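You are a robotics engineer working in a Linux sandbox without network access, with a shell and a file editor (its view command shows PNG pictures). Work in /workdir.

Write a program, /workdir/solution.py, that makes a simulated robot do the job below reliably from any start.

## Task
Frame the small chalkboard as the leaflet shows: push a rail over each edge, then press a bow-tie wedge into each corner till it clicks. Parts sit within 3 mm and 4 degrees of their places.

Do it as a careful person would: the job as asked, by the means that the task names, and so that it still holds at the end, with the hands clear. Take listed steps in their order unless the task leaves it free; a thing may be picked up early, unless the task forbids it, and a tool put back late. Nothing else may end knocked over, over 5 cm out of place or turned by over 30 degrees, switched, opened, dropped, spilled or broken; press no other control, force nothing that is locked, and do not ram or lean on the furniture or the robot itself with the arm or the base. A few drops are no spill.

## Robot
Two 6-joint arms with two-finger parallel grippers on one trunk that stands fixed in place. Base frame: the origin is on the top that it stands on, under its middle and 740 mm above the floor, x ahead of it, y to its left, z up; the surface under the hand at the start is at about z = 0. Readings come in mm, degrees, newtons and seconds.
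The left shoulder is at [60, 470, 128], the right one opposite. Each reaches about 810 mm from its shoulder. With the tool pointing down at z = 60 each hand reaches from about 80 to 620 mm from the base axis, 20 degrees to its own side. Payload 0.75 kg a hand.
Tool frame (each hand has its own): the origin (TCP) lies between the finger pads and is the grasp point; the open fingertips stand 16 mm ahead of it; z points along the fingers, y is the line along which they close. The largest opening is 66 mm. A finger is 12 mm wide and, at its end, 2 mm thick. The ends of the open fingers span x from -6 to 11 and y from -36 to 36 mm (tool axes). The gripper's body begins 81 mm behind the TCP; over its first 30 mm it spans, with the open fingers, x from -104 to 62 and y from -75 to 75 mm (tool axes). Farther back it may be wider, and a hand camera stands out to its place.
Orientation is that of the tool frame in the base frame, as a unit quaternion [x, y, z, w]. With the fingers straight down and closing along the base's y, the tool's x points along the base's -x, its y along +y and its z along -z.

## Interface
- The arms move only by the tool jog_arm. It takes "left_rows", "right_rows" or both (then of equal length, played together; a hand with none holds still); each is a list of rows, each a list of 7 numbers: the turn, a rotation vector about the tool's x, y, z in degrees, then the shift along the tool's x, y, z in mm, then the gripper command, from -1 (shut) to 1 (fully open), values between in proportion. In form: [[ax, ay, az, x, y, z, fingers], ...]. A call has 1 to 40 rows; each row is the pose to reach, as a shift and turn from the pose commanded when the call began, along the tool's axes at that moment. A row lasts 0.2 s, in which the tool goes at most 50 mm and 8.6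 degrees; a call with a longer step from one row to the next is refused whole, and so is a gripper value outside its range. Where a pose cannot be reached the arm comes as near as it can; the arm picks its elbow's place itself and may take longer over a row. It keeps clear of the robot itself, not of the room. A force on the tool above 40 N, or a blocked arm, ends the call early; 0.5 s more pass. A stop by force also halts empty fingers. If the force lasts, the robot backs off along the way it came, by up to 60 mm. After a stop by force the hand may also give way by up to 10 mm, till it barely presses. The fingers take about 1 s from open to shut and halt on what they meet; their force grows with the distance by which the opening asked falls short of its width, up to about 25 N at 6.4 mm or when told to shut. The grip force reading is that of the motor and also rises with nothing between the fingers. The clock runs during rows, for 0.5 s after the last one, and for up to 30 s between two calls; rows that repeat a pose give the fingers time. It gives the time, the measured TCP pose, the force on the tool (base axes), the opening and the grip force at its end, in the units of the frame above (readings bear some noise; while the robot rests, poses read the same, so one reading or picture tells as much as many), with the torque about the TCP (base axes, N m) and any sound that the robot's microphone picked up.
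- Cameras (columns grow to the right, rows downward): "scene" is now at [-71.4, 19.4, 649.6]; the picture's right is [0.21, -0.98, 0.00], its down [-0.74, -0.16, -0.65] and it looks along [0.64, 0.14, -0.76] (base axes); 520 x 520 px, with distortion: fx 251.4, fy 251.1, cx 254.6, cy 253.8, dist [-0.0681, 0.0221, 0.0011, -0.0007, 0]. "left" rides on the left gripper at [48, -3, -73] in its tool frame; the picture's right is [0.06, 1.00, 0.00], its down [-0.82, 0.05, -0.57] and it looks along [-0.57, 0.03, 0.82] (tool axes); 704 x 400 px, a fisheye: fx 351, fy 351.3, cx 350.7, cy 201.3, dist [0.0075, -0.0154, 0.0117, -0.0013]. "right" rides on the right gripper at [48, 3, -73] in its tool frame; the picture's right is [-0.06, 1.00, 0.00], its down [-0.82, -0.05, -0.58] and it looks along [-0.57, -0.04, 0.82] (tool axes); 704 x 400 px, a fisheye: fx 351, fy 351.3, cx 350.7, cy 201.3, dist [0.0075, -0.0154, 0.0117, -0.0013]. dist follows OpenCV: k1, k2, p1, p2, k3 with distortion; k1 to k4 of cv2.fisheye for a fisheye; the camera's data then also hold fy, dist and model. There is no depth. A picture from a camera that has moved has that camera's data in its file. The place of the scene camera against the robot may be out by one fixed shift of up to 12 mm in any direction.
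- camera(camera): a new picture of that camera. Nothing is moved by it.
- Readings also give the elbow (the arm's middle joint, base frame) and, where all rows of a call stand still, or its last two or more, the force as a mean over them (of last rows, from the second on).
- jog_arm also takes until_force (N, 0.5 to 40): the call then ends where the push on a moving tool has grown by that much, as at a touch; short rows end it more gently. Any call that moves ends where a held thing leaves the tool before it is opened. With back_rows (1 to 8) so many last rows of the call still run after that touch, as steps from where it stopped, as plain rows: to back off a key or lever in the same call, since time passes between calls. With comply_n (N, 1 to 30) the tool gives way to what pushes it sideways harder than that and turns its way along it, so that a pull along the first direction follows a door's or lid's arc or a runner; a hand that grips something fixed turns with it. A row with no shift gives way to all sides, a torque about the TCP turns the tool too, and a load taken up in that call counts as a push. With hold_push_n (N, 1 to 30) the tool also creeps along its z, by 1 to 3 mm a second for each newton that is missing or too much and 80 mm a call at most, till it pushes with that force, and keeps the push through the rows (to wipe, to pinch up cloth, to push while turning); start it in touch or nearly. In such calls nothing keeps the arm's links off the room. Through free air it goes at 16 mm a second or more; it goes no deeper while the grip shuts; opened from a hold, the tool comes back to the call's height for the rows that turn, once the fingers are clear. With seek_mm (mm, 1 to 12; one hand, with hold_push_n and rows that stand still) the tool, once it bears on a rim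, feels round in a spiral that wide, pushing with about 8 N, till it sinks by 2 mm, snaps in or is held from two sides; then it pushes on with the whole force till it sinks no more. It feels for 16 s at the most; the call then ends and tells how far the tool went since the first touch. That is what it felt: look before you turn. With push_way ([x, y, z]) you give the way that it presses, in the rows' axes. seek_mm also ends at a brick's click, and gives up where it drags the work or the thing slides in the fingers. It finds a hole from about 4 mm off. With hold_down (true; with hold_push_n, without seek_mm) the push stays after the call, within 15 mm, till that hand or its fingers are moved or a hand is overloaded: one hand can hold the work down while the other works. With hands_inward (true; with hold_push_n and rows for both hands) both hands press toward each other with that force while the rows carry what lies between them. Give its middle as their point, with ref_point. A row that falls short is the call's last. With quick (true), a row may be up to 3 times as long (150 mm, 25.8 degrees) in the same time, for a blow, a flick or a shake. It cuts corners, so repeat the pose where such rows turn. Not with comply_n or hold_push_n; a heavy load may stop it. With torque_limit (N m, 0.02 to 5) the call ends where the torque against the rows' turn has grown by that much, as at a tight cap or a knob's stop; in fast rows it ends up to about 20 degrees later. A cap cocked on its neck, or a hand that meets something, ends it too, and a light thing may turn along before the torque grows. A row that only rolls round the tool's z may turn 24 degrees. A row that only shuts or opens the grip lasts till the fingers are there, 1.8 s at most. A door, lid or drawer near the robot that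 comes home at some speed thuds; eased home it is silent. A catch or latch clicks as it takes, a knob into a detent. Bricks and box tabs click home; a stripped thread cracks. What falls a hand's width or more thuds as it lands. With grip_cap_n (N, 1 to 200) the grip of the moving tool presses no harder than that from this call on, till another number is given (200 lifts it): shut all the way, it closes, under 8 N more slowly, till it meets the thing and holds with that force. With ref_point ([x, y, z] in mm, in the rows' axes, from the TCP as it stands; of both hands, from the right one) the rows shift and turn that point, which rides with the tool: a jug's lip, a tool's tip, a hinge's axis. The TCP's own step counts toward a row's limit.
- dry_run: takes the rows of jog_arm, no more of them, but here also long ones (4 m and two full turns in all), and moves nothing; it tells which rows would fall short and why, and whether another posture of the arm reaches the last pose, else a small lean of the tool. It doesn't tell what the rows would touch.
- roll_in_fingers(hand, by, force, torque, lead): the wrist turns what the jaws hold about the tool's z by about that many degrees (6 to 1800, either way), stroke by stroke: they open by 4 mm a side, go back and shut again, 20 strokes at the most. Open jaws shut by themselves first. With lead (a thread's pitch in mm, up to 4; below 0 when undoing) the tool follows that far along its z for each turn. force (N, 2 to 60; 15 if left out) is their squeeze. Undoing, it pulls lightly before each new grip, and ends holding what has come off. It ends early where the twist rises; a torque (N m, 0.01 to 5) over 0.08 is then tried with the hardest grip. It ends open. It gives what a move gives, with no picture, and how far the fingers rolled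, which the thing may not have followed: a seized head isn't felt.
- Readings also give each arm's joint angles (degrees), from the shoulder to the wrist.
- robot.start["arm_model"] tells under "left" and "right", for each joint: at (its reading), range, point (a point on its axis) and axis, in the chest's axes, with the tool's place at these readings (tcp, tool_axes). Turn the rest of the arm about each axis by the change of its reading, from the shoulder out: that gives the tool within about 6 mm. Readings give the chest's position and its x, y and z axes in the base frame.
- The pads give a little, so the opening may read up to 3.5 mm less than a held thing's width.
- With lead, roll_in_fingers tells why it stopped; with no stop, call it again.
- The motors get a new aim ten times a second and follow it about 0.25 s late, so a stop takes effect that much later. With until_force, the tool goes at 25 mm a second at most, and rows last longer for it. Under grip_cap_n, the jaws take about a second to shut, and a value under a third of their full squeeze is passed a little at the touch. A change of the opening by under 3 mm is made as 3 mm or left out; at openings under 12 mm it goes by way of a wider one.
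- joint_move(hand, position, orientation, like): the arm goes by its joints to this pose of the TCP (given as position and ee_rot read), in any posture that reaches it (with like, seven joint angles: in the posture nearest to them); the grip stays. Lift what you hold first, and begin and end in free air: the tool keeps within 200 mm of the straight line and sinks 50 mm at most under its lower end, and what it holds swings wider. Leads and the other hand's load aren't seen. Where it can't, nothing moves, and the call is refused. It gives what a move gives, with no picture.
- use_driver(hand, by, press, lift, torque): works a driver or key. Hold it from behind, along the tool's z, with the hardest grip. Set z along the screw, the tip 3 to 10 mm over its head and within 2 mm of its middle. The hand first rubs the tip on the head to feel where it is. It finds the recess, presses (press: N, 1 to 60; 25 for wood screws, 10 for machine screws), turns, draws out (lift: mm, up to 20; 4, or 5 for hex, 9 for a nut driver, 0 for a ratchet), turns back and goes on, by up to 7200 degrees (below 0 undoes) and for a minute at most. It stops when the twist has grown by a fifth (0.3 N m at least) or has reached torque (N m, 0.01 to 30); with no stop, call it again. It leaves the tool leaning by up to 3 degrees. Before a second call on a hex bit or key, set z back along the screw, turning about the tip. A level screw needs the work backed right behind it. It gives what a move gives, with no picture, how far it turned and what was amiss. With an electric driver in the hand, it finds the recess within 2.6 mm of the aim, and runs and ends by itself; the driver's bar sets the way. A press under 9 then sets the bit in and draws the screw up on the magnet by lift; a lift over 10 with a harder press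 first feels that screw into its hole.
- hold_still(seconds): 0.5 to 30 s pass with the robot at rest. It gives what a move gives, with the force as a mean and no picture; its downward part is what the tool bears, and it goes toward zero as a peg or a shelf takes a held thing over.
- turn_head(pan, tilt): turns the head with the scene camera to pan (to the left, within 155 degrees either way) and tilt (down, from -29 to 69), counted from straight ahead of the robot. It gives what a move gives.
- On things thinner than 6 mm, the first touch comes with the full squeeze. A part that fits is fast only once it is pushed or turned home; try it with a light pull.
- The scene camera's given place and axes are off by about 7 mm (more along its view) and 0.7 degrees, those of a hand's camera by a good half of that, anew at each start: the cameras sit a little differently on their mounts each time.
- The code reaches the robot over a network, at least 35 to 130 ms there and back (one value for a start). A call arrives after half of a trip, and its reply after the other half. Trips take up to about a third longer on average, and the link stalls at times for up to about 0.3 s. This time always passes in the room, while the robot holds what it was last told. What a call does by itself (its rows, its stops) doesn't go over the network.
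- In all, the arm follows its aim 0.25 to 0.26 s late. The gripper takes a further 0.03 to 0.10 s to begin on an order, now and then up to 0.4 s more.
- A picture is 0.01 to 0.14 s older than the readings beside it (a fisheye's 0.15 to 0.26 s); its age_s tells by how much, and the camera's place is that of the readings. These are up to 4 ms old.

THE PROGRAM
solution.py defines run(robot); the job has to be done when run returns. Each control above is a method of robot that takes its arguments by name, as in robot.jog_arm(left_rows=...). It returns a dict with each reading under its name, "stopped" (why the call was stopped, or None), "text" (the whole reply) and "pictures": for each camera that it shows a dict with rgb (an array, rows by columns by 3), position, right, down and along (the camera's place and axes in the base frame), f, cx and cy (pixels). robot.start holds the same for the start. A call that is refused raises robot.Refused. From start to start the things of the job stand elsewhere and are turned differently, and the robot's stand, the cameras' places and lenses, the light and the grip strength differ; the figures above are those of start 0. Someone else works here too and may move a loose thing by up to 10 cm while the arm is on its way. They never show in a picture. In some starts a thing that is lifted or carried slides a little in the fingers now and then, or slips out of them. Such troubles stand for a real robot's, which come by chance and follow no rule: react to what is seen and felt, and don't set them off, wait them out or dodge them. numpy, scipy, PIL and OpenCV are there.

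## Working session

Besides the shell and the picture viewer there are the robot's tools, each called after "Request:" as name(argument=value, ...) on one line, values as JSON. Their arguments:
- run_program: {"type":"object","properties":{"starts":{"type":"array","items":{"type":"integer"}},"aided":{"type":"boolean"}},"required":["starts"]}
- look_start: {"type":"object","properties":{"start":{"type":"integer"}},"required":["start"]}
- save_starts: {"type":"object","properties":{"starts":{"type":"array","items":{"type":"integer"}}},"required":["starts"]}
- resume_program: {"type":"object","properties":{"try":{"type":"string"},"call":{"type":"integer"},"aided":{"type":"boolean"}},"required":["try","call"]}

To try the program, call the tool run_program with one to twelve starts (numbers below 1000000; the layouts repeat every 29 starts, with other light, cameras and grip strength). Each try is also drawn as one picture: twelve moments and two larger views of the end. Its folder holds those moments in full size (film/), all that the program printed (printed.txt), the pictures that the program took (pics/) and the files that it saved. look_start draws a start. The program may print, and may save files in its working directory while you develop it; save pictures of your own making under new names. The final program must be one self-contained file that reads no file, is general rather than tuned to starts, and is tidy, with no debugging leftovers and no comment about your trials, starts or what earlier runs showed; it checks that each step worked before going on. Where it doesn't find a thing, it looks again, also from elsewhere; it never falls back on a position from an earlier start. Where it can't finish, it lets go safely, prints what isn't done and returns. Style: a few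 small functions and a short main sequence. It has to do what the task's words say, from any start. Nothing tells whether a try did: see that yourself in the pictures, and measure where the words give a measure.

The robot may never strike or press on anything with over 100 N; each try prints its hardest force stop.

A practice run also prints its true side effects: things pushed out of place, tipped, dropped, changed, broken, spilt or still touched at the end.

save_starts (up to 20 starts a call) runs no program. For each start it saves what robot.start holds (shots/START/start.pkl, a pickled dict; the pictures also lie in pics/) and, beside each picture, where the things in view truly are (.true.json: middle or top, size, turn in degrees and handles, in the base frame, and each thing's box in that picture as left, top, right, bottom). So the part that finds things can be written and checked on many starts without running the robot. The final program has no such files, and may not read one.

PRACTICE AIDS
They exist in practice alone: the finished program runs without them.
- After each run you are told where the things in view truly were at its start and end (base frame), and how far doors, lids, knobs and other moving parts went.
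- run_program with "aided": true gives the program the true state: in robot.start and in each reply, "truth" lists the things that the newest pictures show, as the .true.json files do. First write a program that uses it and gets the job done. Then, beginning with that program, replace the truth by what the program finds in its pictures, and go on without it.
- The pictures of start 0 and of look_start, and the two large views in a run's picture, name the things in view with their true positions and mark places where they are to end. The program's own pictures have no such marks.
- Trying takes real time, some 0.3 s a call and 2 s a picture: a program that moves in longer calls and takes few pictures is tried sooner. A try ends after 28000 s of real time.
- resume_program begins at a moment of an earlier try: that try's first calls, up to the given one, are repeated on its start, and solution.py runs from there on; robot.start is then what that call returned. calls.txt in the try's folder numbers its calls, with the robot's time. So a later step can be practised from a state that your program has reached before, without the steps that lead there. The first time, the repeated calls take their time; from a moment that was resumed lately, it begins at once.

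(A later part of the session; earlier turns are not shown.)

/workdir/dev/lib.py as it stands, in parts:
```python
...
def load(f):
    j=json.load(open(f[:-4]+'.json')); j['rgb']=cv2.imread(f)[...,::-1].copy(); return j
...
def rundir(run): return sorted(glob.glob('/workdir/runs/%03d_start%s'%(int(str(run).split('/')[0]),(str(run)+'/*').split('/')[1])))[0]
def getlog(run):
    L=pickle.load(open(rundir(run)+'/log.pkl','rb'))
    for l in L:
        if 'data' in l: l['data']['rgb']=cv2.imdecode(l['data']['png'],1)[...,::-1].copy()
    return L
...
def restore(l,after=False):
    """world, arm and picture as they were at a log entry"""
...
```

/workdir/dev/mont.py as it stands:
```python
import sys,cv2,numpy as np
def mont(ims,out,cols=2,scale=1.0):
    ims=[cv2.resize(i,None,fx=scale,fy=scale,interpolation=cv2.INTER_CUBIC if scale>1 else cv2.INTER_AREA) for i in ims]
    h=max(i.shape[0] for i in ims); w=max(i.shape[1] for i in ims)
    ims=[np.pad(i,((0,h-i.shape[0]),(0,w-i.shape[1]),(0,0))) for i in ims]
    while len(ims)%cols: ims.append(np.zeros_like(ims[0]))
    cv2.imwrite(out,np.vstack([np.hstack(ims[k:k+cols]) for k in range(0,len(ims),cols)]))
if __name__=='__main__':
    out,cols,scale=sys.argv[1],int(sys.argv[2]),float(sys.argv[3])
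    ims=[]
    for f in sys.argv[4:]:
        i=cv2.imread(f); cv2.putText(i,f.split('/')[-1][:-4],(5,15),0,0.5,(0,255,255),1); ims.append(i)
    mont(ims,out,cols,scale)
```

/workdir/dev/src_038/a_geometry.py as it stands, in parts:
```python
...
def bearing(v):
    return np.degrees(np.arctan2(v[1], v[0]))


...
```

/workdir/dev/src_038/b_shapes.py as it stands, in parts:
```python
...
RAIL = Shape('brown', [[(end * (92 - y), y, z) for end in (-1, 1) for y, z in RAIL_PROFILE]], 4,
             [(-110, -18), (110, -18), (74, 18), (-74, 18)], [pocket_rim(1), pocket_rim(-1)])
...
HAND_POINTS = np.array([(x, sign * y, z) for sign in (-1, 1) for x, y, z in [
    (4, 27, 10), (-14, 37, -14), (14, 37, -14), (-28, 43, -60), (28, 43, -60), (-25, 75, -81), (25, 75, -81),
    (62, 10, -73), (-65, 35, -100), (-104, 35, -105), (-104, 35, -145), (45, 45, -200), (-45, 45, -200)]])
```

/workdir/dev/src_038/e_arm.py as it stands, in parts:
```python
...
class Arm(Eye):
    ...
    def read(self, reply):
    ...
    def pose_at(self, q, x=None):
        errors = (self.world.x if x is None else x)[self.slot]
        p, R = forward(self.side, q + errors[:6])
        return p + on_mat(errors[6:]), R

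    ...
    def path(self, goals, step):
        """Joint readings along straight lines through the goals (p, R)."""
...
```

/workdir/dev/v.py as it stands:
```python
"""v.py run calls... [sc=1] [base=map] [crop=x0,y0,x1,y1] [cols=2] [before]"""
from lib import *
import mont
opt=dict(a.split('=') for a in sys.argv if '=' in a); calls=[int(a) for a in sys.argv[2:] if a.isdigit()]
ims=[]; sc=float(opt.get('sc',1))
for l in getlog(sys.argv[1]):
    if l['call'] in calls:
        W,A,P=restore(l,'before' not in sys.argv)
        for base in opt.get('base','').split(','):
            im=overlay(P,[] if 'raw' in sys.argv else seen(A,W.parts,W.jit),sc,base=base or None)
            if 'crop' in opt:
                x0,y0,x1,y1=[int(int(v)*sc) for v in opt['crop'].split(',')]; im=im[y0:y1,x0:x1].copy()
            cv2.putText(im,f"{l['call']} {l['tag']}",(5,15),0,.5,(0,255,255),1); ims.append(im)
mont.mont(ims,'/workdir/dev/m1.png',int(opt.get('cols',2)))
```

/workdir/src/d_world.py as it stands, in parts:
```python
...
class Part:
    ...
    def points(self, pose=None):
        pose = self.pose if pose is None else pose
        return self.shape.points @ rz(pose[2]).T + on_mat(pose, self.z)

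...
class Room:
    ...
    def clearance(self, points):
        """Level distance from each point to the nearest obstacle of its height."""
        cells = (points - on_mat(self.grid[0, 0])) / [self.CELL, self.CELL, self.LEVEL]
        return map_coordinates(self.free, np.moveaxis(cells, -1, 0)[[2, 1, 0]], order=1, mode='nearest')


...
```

```bash
cd /workdir/dev && python v.py 39/6 198 233 292 294 309 369 sc=1.3; sed -n 292,300p ../runs/039_start6/calls.txt | cut -c1-300
```

```text
292 498.1 s camera
293 506.8 s jog_arm
294 506.9 s camera
295 508.9 s jog_arm
296 511.1 s jog_arm
297 512.7 s jog_arm
298 515.2 s jog_arm
299 523.8 s jog_arm
300 525.8 s jog_arm
```

View /workdir/dev/m1.png

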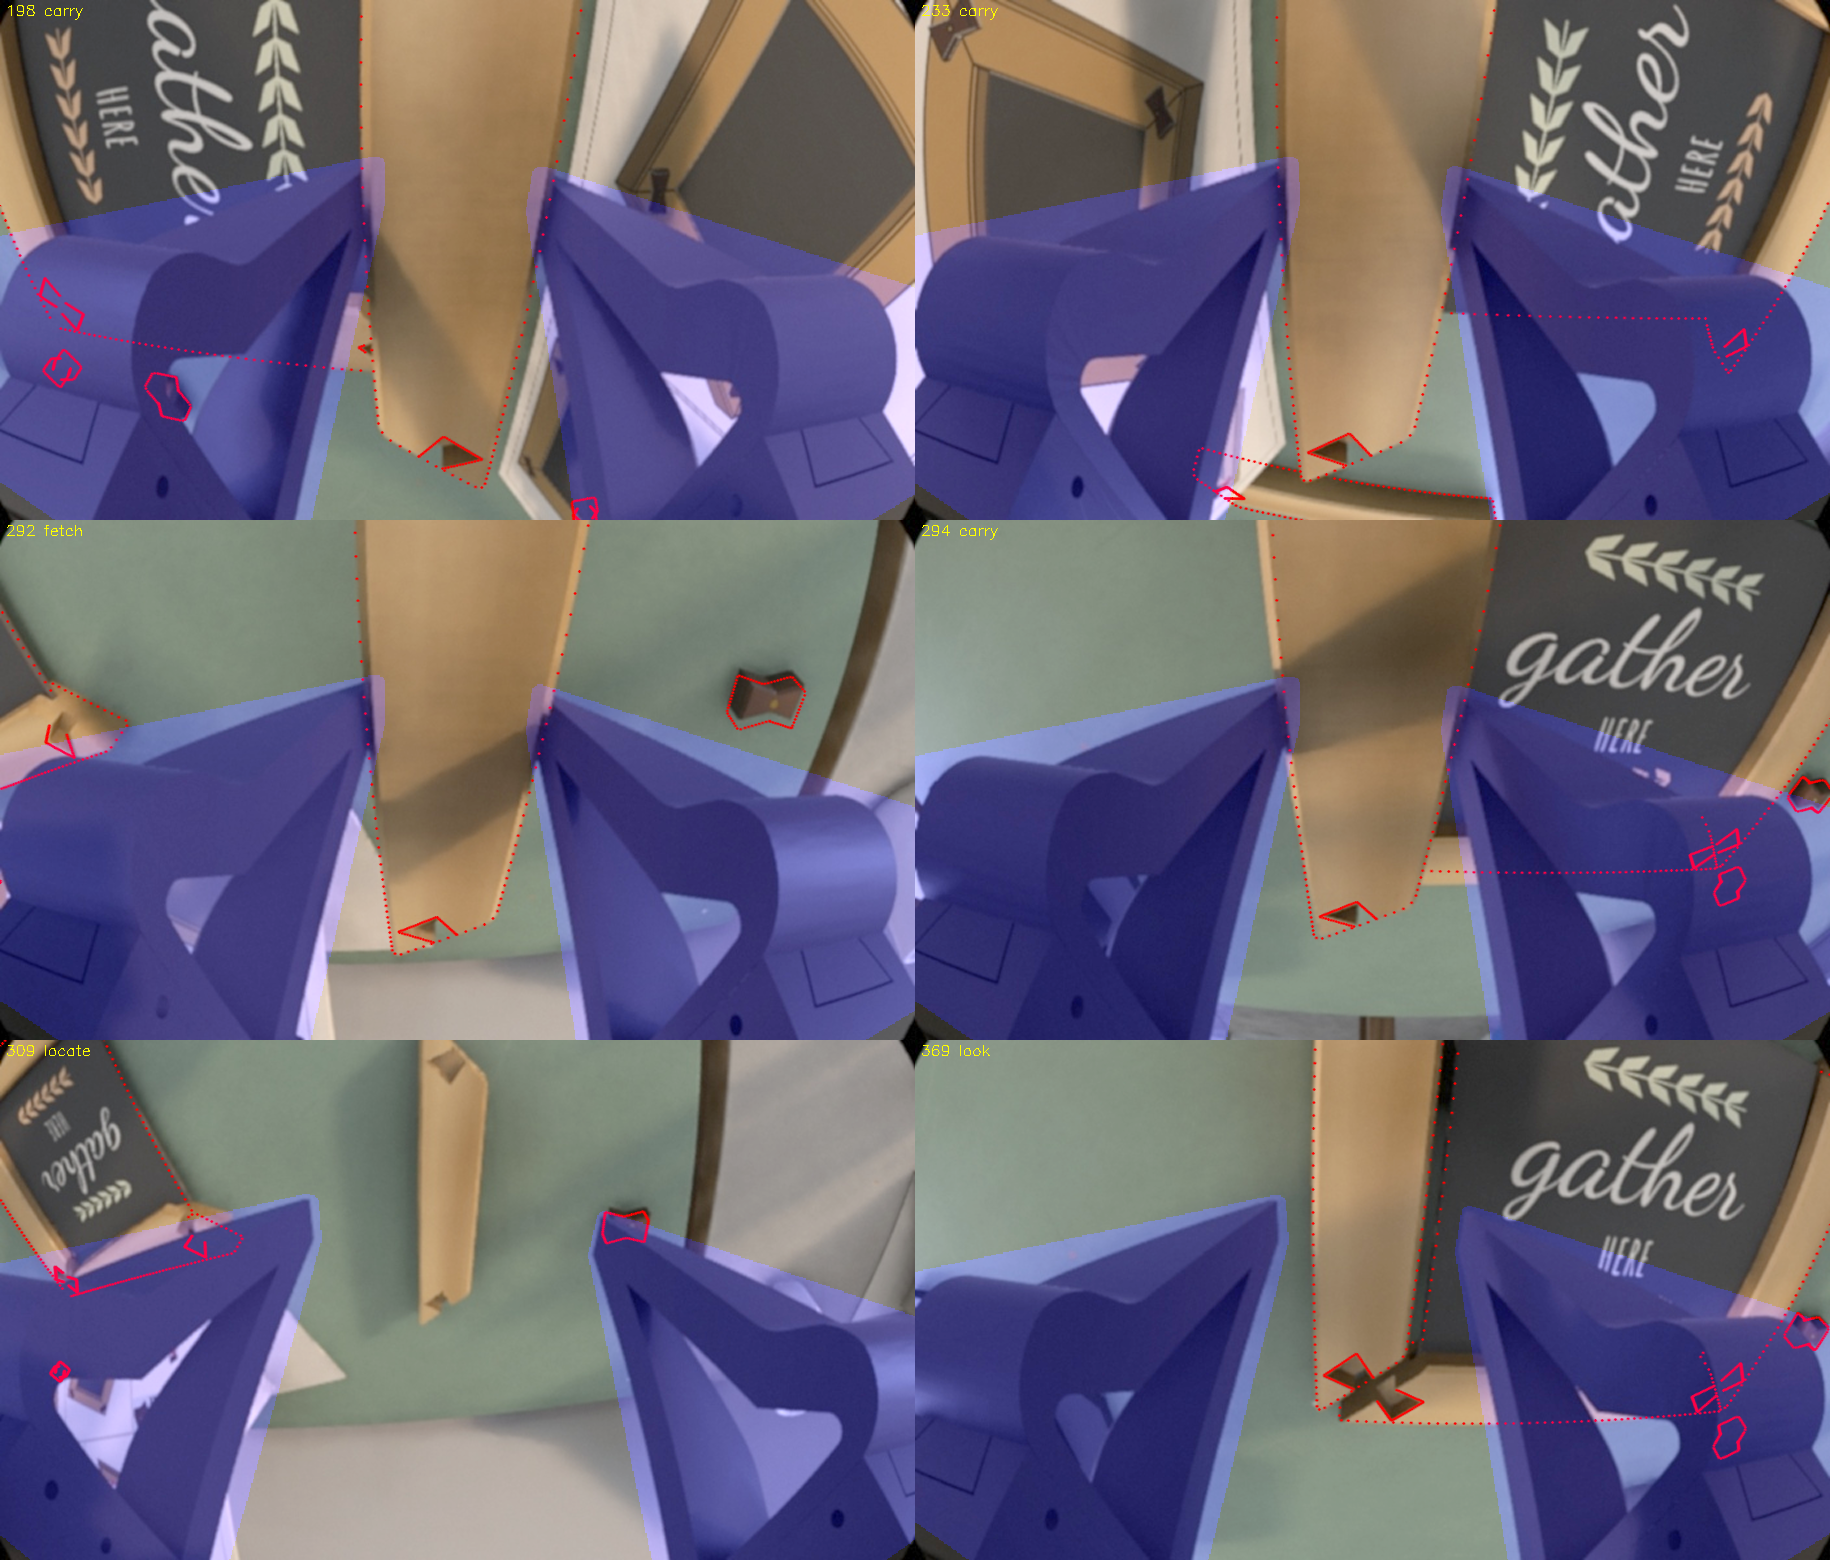

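```bash
cd /workdir/dev && python v.py 39/6 242 247 252 267 271 278 sc=1.3; awk '$1>=238 && $1<=278' ../runs/039_start6/trace.txt | grep -E "move|grasp" | sed 's/  */ /g'; ls ../runs/039_start6/pics | grep scene | head -50 | tr '\n' ' '
```

```text
240 . move True z 80.4 miss [ 0.61 0.59 -0.56] [0.11 0.03 0.08] F [ 1.2 -2.1 -0.3]
242 grasp left [364.95 130.29 30.4 ] y90l0s0 36
243 . move True z 50.4 miss [ 1.27 -0.01 1.94] [-0.05 -0.3 -0.27] F [ 1.1 -0.8 -0.2]
244 . move True z 30.4 miss [0.5 0.38 0.86] [-0.03 -0.16 -0.13] F [ 0.2 -1.4 2. ]
248 . move True z 30.6 miss [2.49 1.4 0.77] [-0.18 -0.41 -0.03] F [ 6. -4.7 1.7]
253 . move True z 30.9 miss [2.45 1.35 0.53] [-0.01 -0.16 -0.09] F [ 4.8 -1.9 7.4]
258 . move True z 31.0 miss [2.95 0.62 0.42] [-0.17 -0.16 -0.04] F [ 6.3 -3.2 1.1]
263 . move True z 31.2 miss [2.1 0.43 0.25] [-0.35 -0.31 0.13] F [ 5.1 -4.6 -0.3]
277 . move True z 81.0 miss [-0. 0.54 -0.82] [ 0.14 -0. 0.05] F [ 2.4 -2.6 0.7]
000_scene.json 000_scene.png 005_scene.json 005_scene.png 033_scene.json 033_scene.png 106_scene.json 106_scene.png 191_scene.json 191_scene.png 254_scene.json 254_scene.png 318_scene.json 318_scene.png 382_scene.json 382_scene.png 384_scene.json 384_scene.png 386_scene.json 386_scene.png 388_scene.json 388_scene.png 522_scene.json 522_scene.png 524_scene.json 524_scene.png 526_scene.json 526_scene.png 528_scene.json 528_scene.png 536_scene.json 536_scene.png 538_scene.json 538_scene.png 540_scene.json 540_scene.png 548_scene.json 548_scene.png 550_scene.json 550_scene.png 552_scene.json 552_scene.png 560_scene.json 560_scene.png 562_scene.json 562_scene.png 564_scene.json 564_scene.png 572_scene.json 572_scene.png 
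```

View /workdir/dev/m1.png

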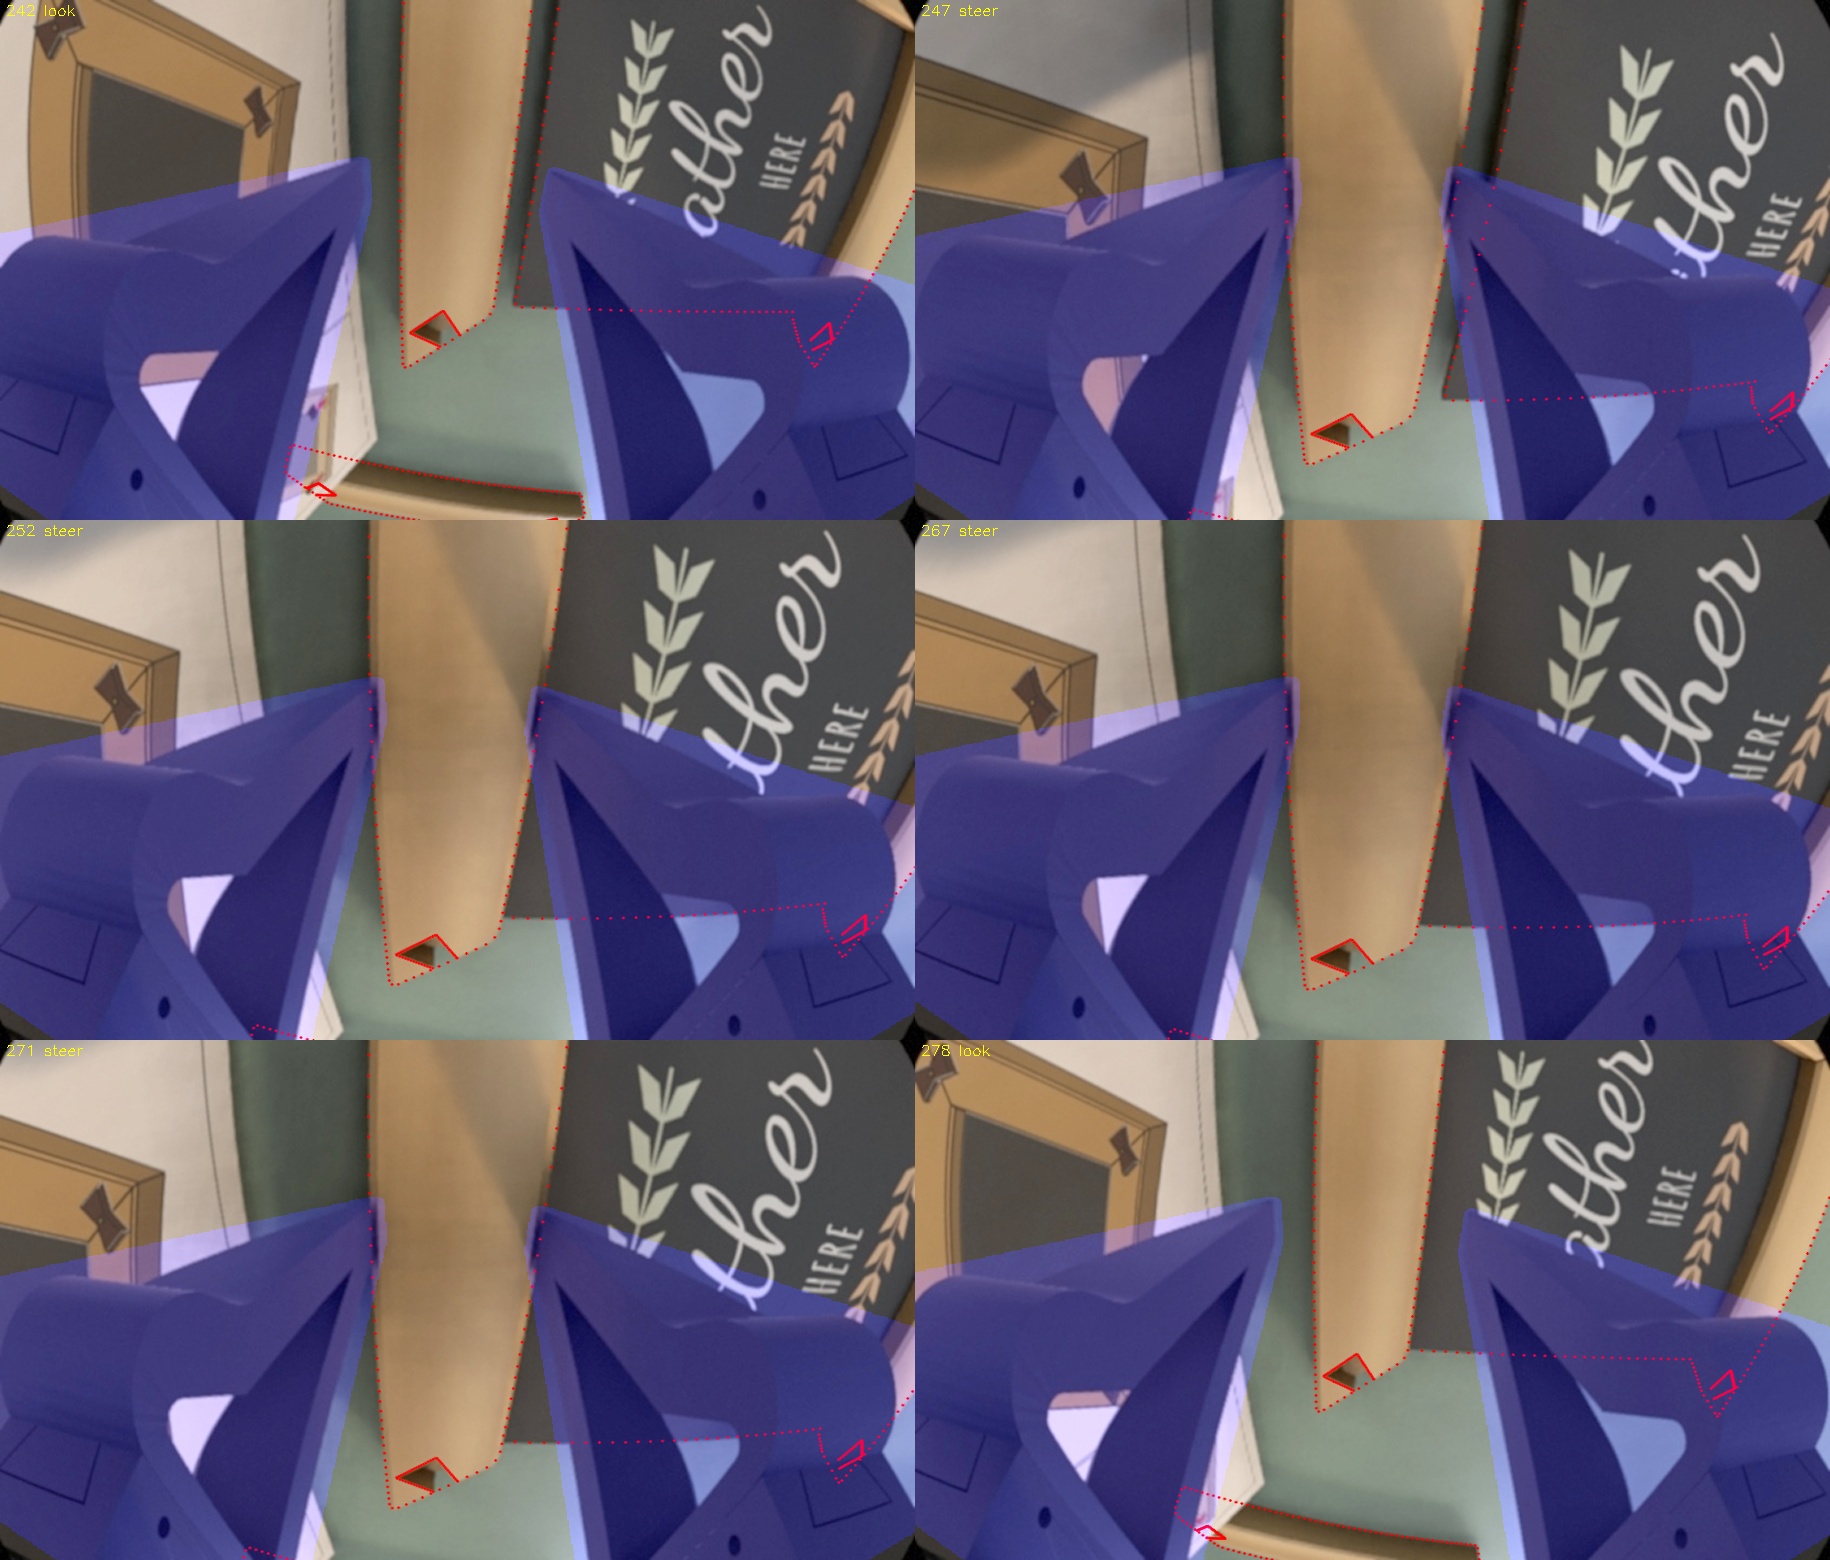

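```bash
cd /workdir/dev && cat > t33.py <<'EOF'
"""t33.py run/start ...: lowest point of the load in each travel of a carry"""
from lib import *
for run in sys.argv[1:]:
    L=getlog(run); M=pickle.load(open(rundir(run)+'/mov.pkl','rb'))
    for m in M:
        if m['tag'] in('carry','let_go') and m['load'] and len(m['goals'])==3:
            l=[l for l in L if l['call']<m['call'] and 'load1' in l][-1]; W,A,P=restore(l); 
            if A.load.part.shape is not RAIL: continue
            A.q=m['q0']; path=A.path([A.pose_at(g) for g in m['goals']],25)
            pts=np.array([p+(RAIL.points@A.load.R.T+A.load.t)@R.T for p,R in map(A.pose_at,path)]); z=pts[...,2]; k=np.unravel_index(z.argmin(),z.shape)
            if z.min()<38: print(run,m['call'],m['arm'],pts[k])
EOF
python t33.py 39/6 39/0 39/2 39/3 39/4 39/8 38/1 38/5 38/7 38/9; python - <<'EOF'
import cv2,numpy as np
ims=[cv2.resize(cv2.imread(f'/workdir/runs/039_start6/pics/{n}_scene.png')[130:400,60:470],None,fx=2.2,fy=2.2,interpolation=cv2.INTER_CUBIC) for n in ('318','382','522','526')]
cv2.imwrite('/workdir/dev/m1.png',np.vstack([np.hstack(ims[:2]),np.hstack(ims[2:])]))
EOF
```

```text
39/6 53 right [91.8  13.66 25.71]
39/6 129 left [ 257.01 -121.38    3.34]
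39/6 293 left [280.19 185.95  36.59]
39/3 149 right [ 324.97 -154.08   16.79]
39/3 342 left [440.93  33.67  29.81]
39/8 74 right [165.62   7.64  25.3 ]
38/5 55 right [213.34 101.81  20.99]
38/5 60 right [212.01  49.01  22.51]
38/5 85 right [210.76 107.34  18.57]
38/7 90 left [448.62 -18.66  37.09]
38/9 91 right [101.47  53.37  28.71]
38/9 212 left [337.46 152.31  17.75]
```

View /workdir/dev/m1.png

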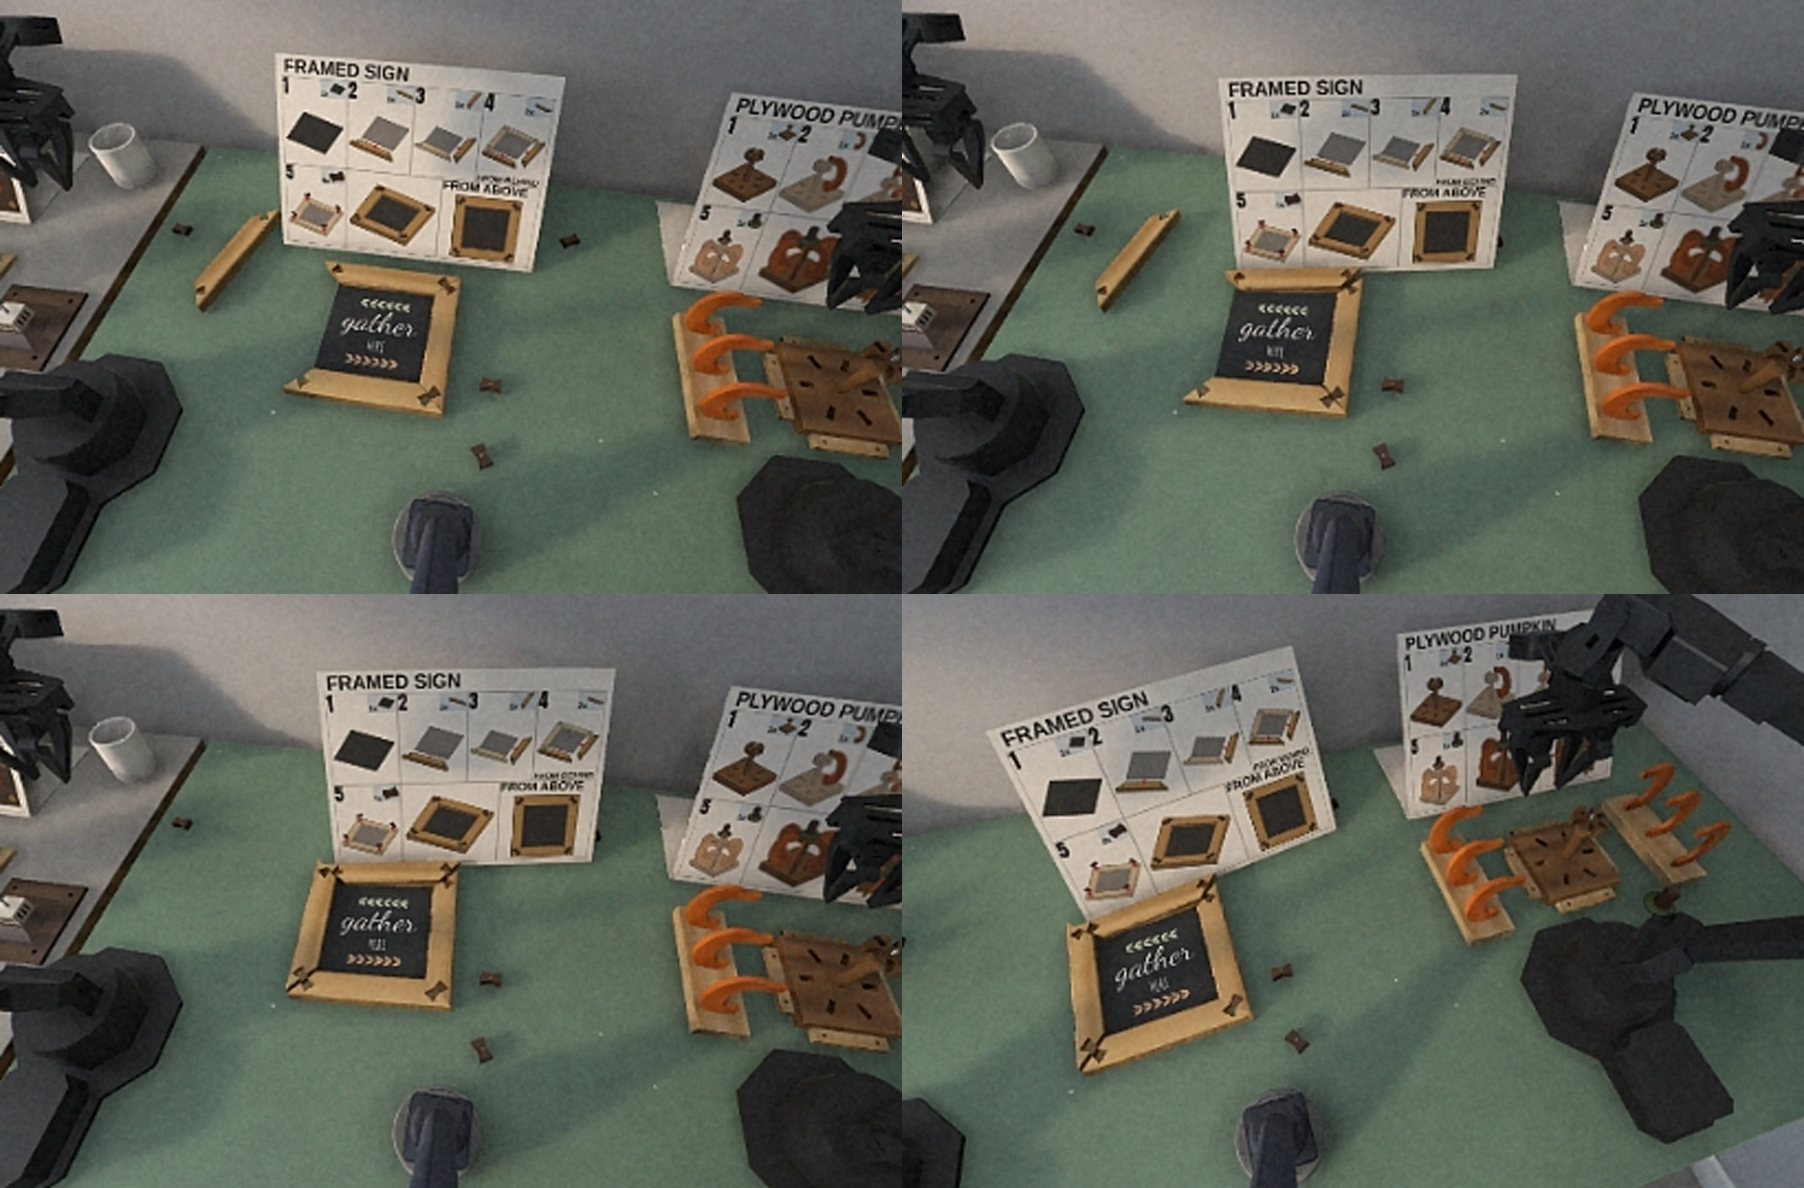

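```bash
cd /workdir/dev && cat >> lib.py <<'EOF'
def unsnap(path):
    import io,zlib
    class U(pickle.Unpickler):
        def persistent_load(s,k): return globals()[k[1]]
    W,n=U(io.BytesIO(zlib.decompress(open(path,'rb').read()))).load(); W.room.free=np.float32(W.room.free); return W
EOF
cat > t34.py <<'EOF'
from lib import *
run='39/6'; L=getlog(run); M=pickle.load(open(rundir(run)+'/mov.pkl','rb')); room=unsnap(rundir(run)+'/278.snap').room
m=[m for m in M if m['call']==293][0]
l=[l for l in L if l['call']==292][0]; W,A,P=restore(l)
A.q=m['q0']; path=A.path([A.pose_at(g) for g in m['goals']],25)
for p,R in list(map(A.pose_at,path))[::2]:
    pts=p+(RAIL.points@A.load.R.T+A.load.t)@R.T; H=p+HAND_POINTS@R.T
    print(p,'%.0f'%bearing(R[:,0]),'rail %.0f'%room.clearance(pts).min(),pts[room.clearance(pts).argmin()],'hand %.0f'%room.clearance(H).min(),H[room.clearance(H).argmin()])
im=np.vstack([np.hstack([np.uint8(np.clip(room.free[k]*2+128,0,255)).T[::-1,::-1] for k in ks]) for ks in ((0,5,10),(15,20,25))])
cv2.imwrite('m1.png',cv2.resize(im,None,fx=2,fy=2))
EOF
python t34.py
```

```text
[347.51 379.55  73.13] 165 rail -9 [440.89 335.23  48.38] hand 31 [420.36 323.79 194.16]
[331.7  350.44  73.52] 165 rail -22 [427.73 310.05  48.76] hand 6 [404.55 294.66 194.55]
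[321.71 332.5   73.77] 159 rail -7 [407.59 297.31  70.15] hand 27 [389.79 268.72 193.62]
[317.55 325.74  73.89] 149 rail 13 [392.68 287.54  68.71] hand 17 [410.13 307.66 192.91]
[313.39 318.99  74.  ] 138 rail 26 [379.16 285.49  63.47] hand 9 [402.4  281.73 191.29]
[309.23 312.24  74.12] 128 rail 43 [367.41 268.84  47.3 ] hand 36 [391.22 257.15 189.48]
[305.07 305.48  74.24] 117 rail 62 [347.57 265.24  44.95] hand 38 [377.77 321.81 159.44]
[300.91 298.73  74.35] 107 rail 78 [328.06 274.57  46.83] hand 29 [376.37 300.4  158.69]
[296.75 291.97  74.47] 96 rail 89 [317.38 275.32  47.91] hand 35 [372.28 279.01 157.76]
[292.59 285.22  74.59] 86 rail 91 [314.16 324.51  55.45] hand 38 [369.31 307.92 154.64]
[288.42 278.46  74.7 ] 75 rail 83 [324.48 341.28  78.97] hand 36 [369.13 286.47 153.65]
[284.26 271.71  74.82] 64 rail 72 [334.51 334.2   61.85] hand 46 [366.23 264.78 152.56]
[280.1  264.95  74.94] 54 rail 64 [340.8  317.04  60.76] hand 65 [360.61 243.37 151.51]
[275.94 258.2   75.05] 43 rail 59 [346.09 325.73  59.41] hand 71 [334.15 295.22 142.24]
[271.78 251.44  75.17] 33 rail 47 [357.97 327.2   61.68] hand 69 [337.03 277.84 140.88]
[267.62 244.69  75.29] 22 rail 39 [366.01 303.04  59.02] hand 74 [337.89 259.54 139.43]
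[263.46 237.93  75.4 ] 11 rail 37 [370.54 276.85  56.2 ] hand 78 [332.74 260.33 138.42]
[259.3  231.18  75.52] 0 rail 53 [371.25 249.31  53.42] hand 87 [332.91 241.76 136.69]
```

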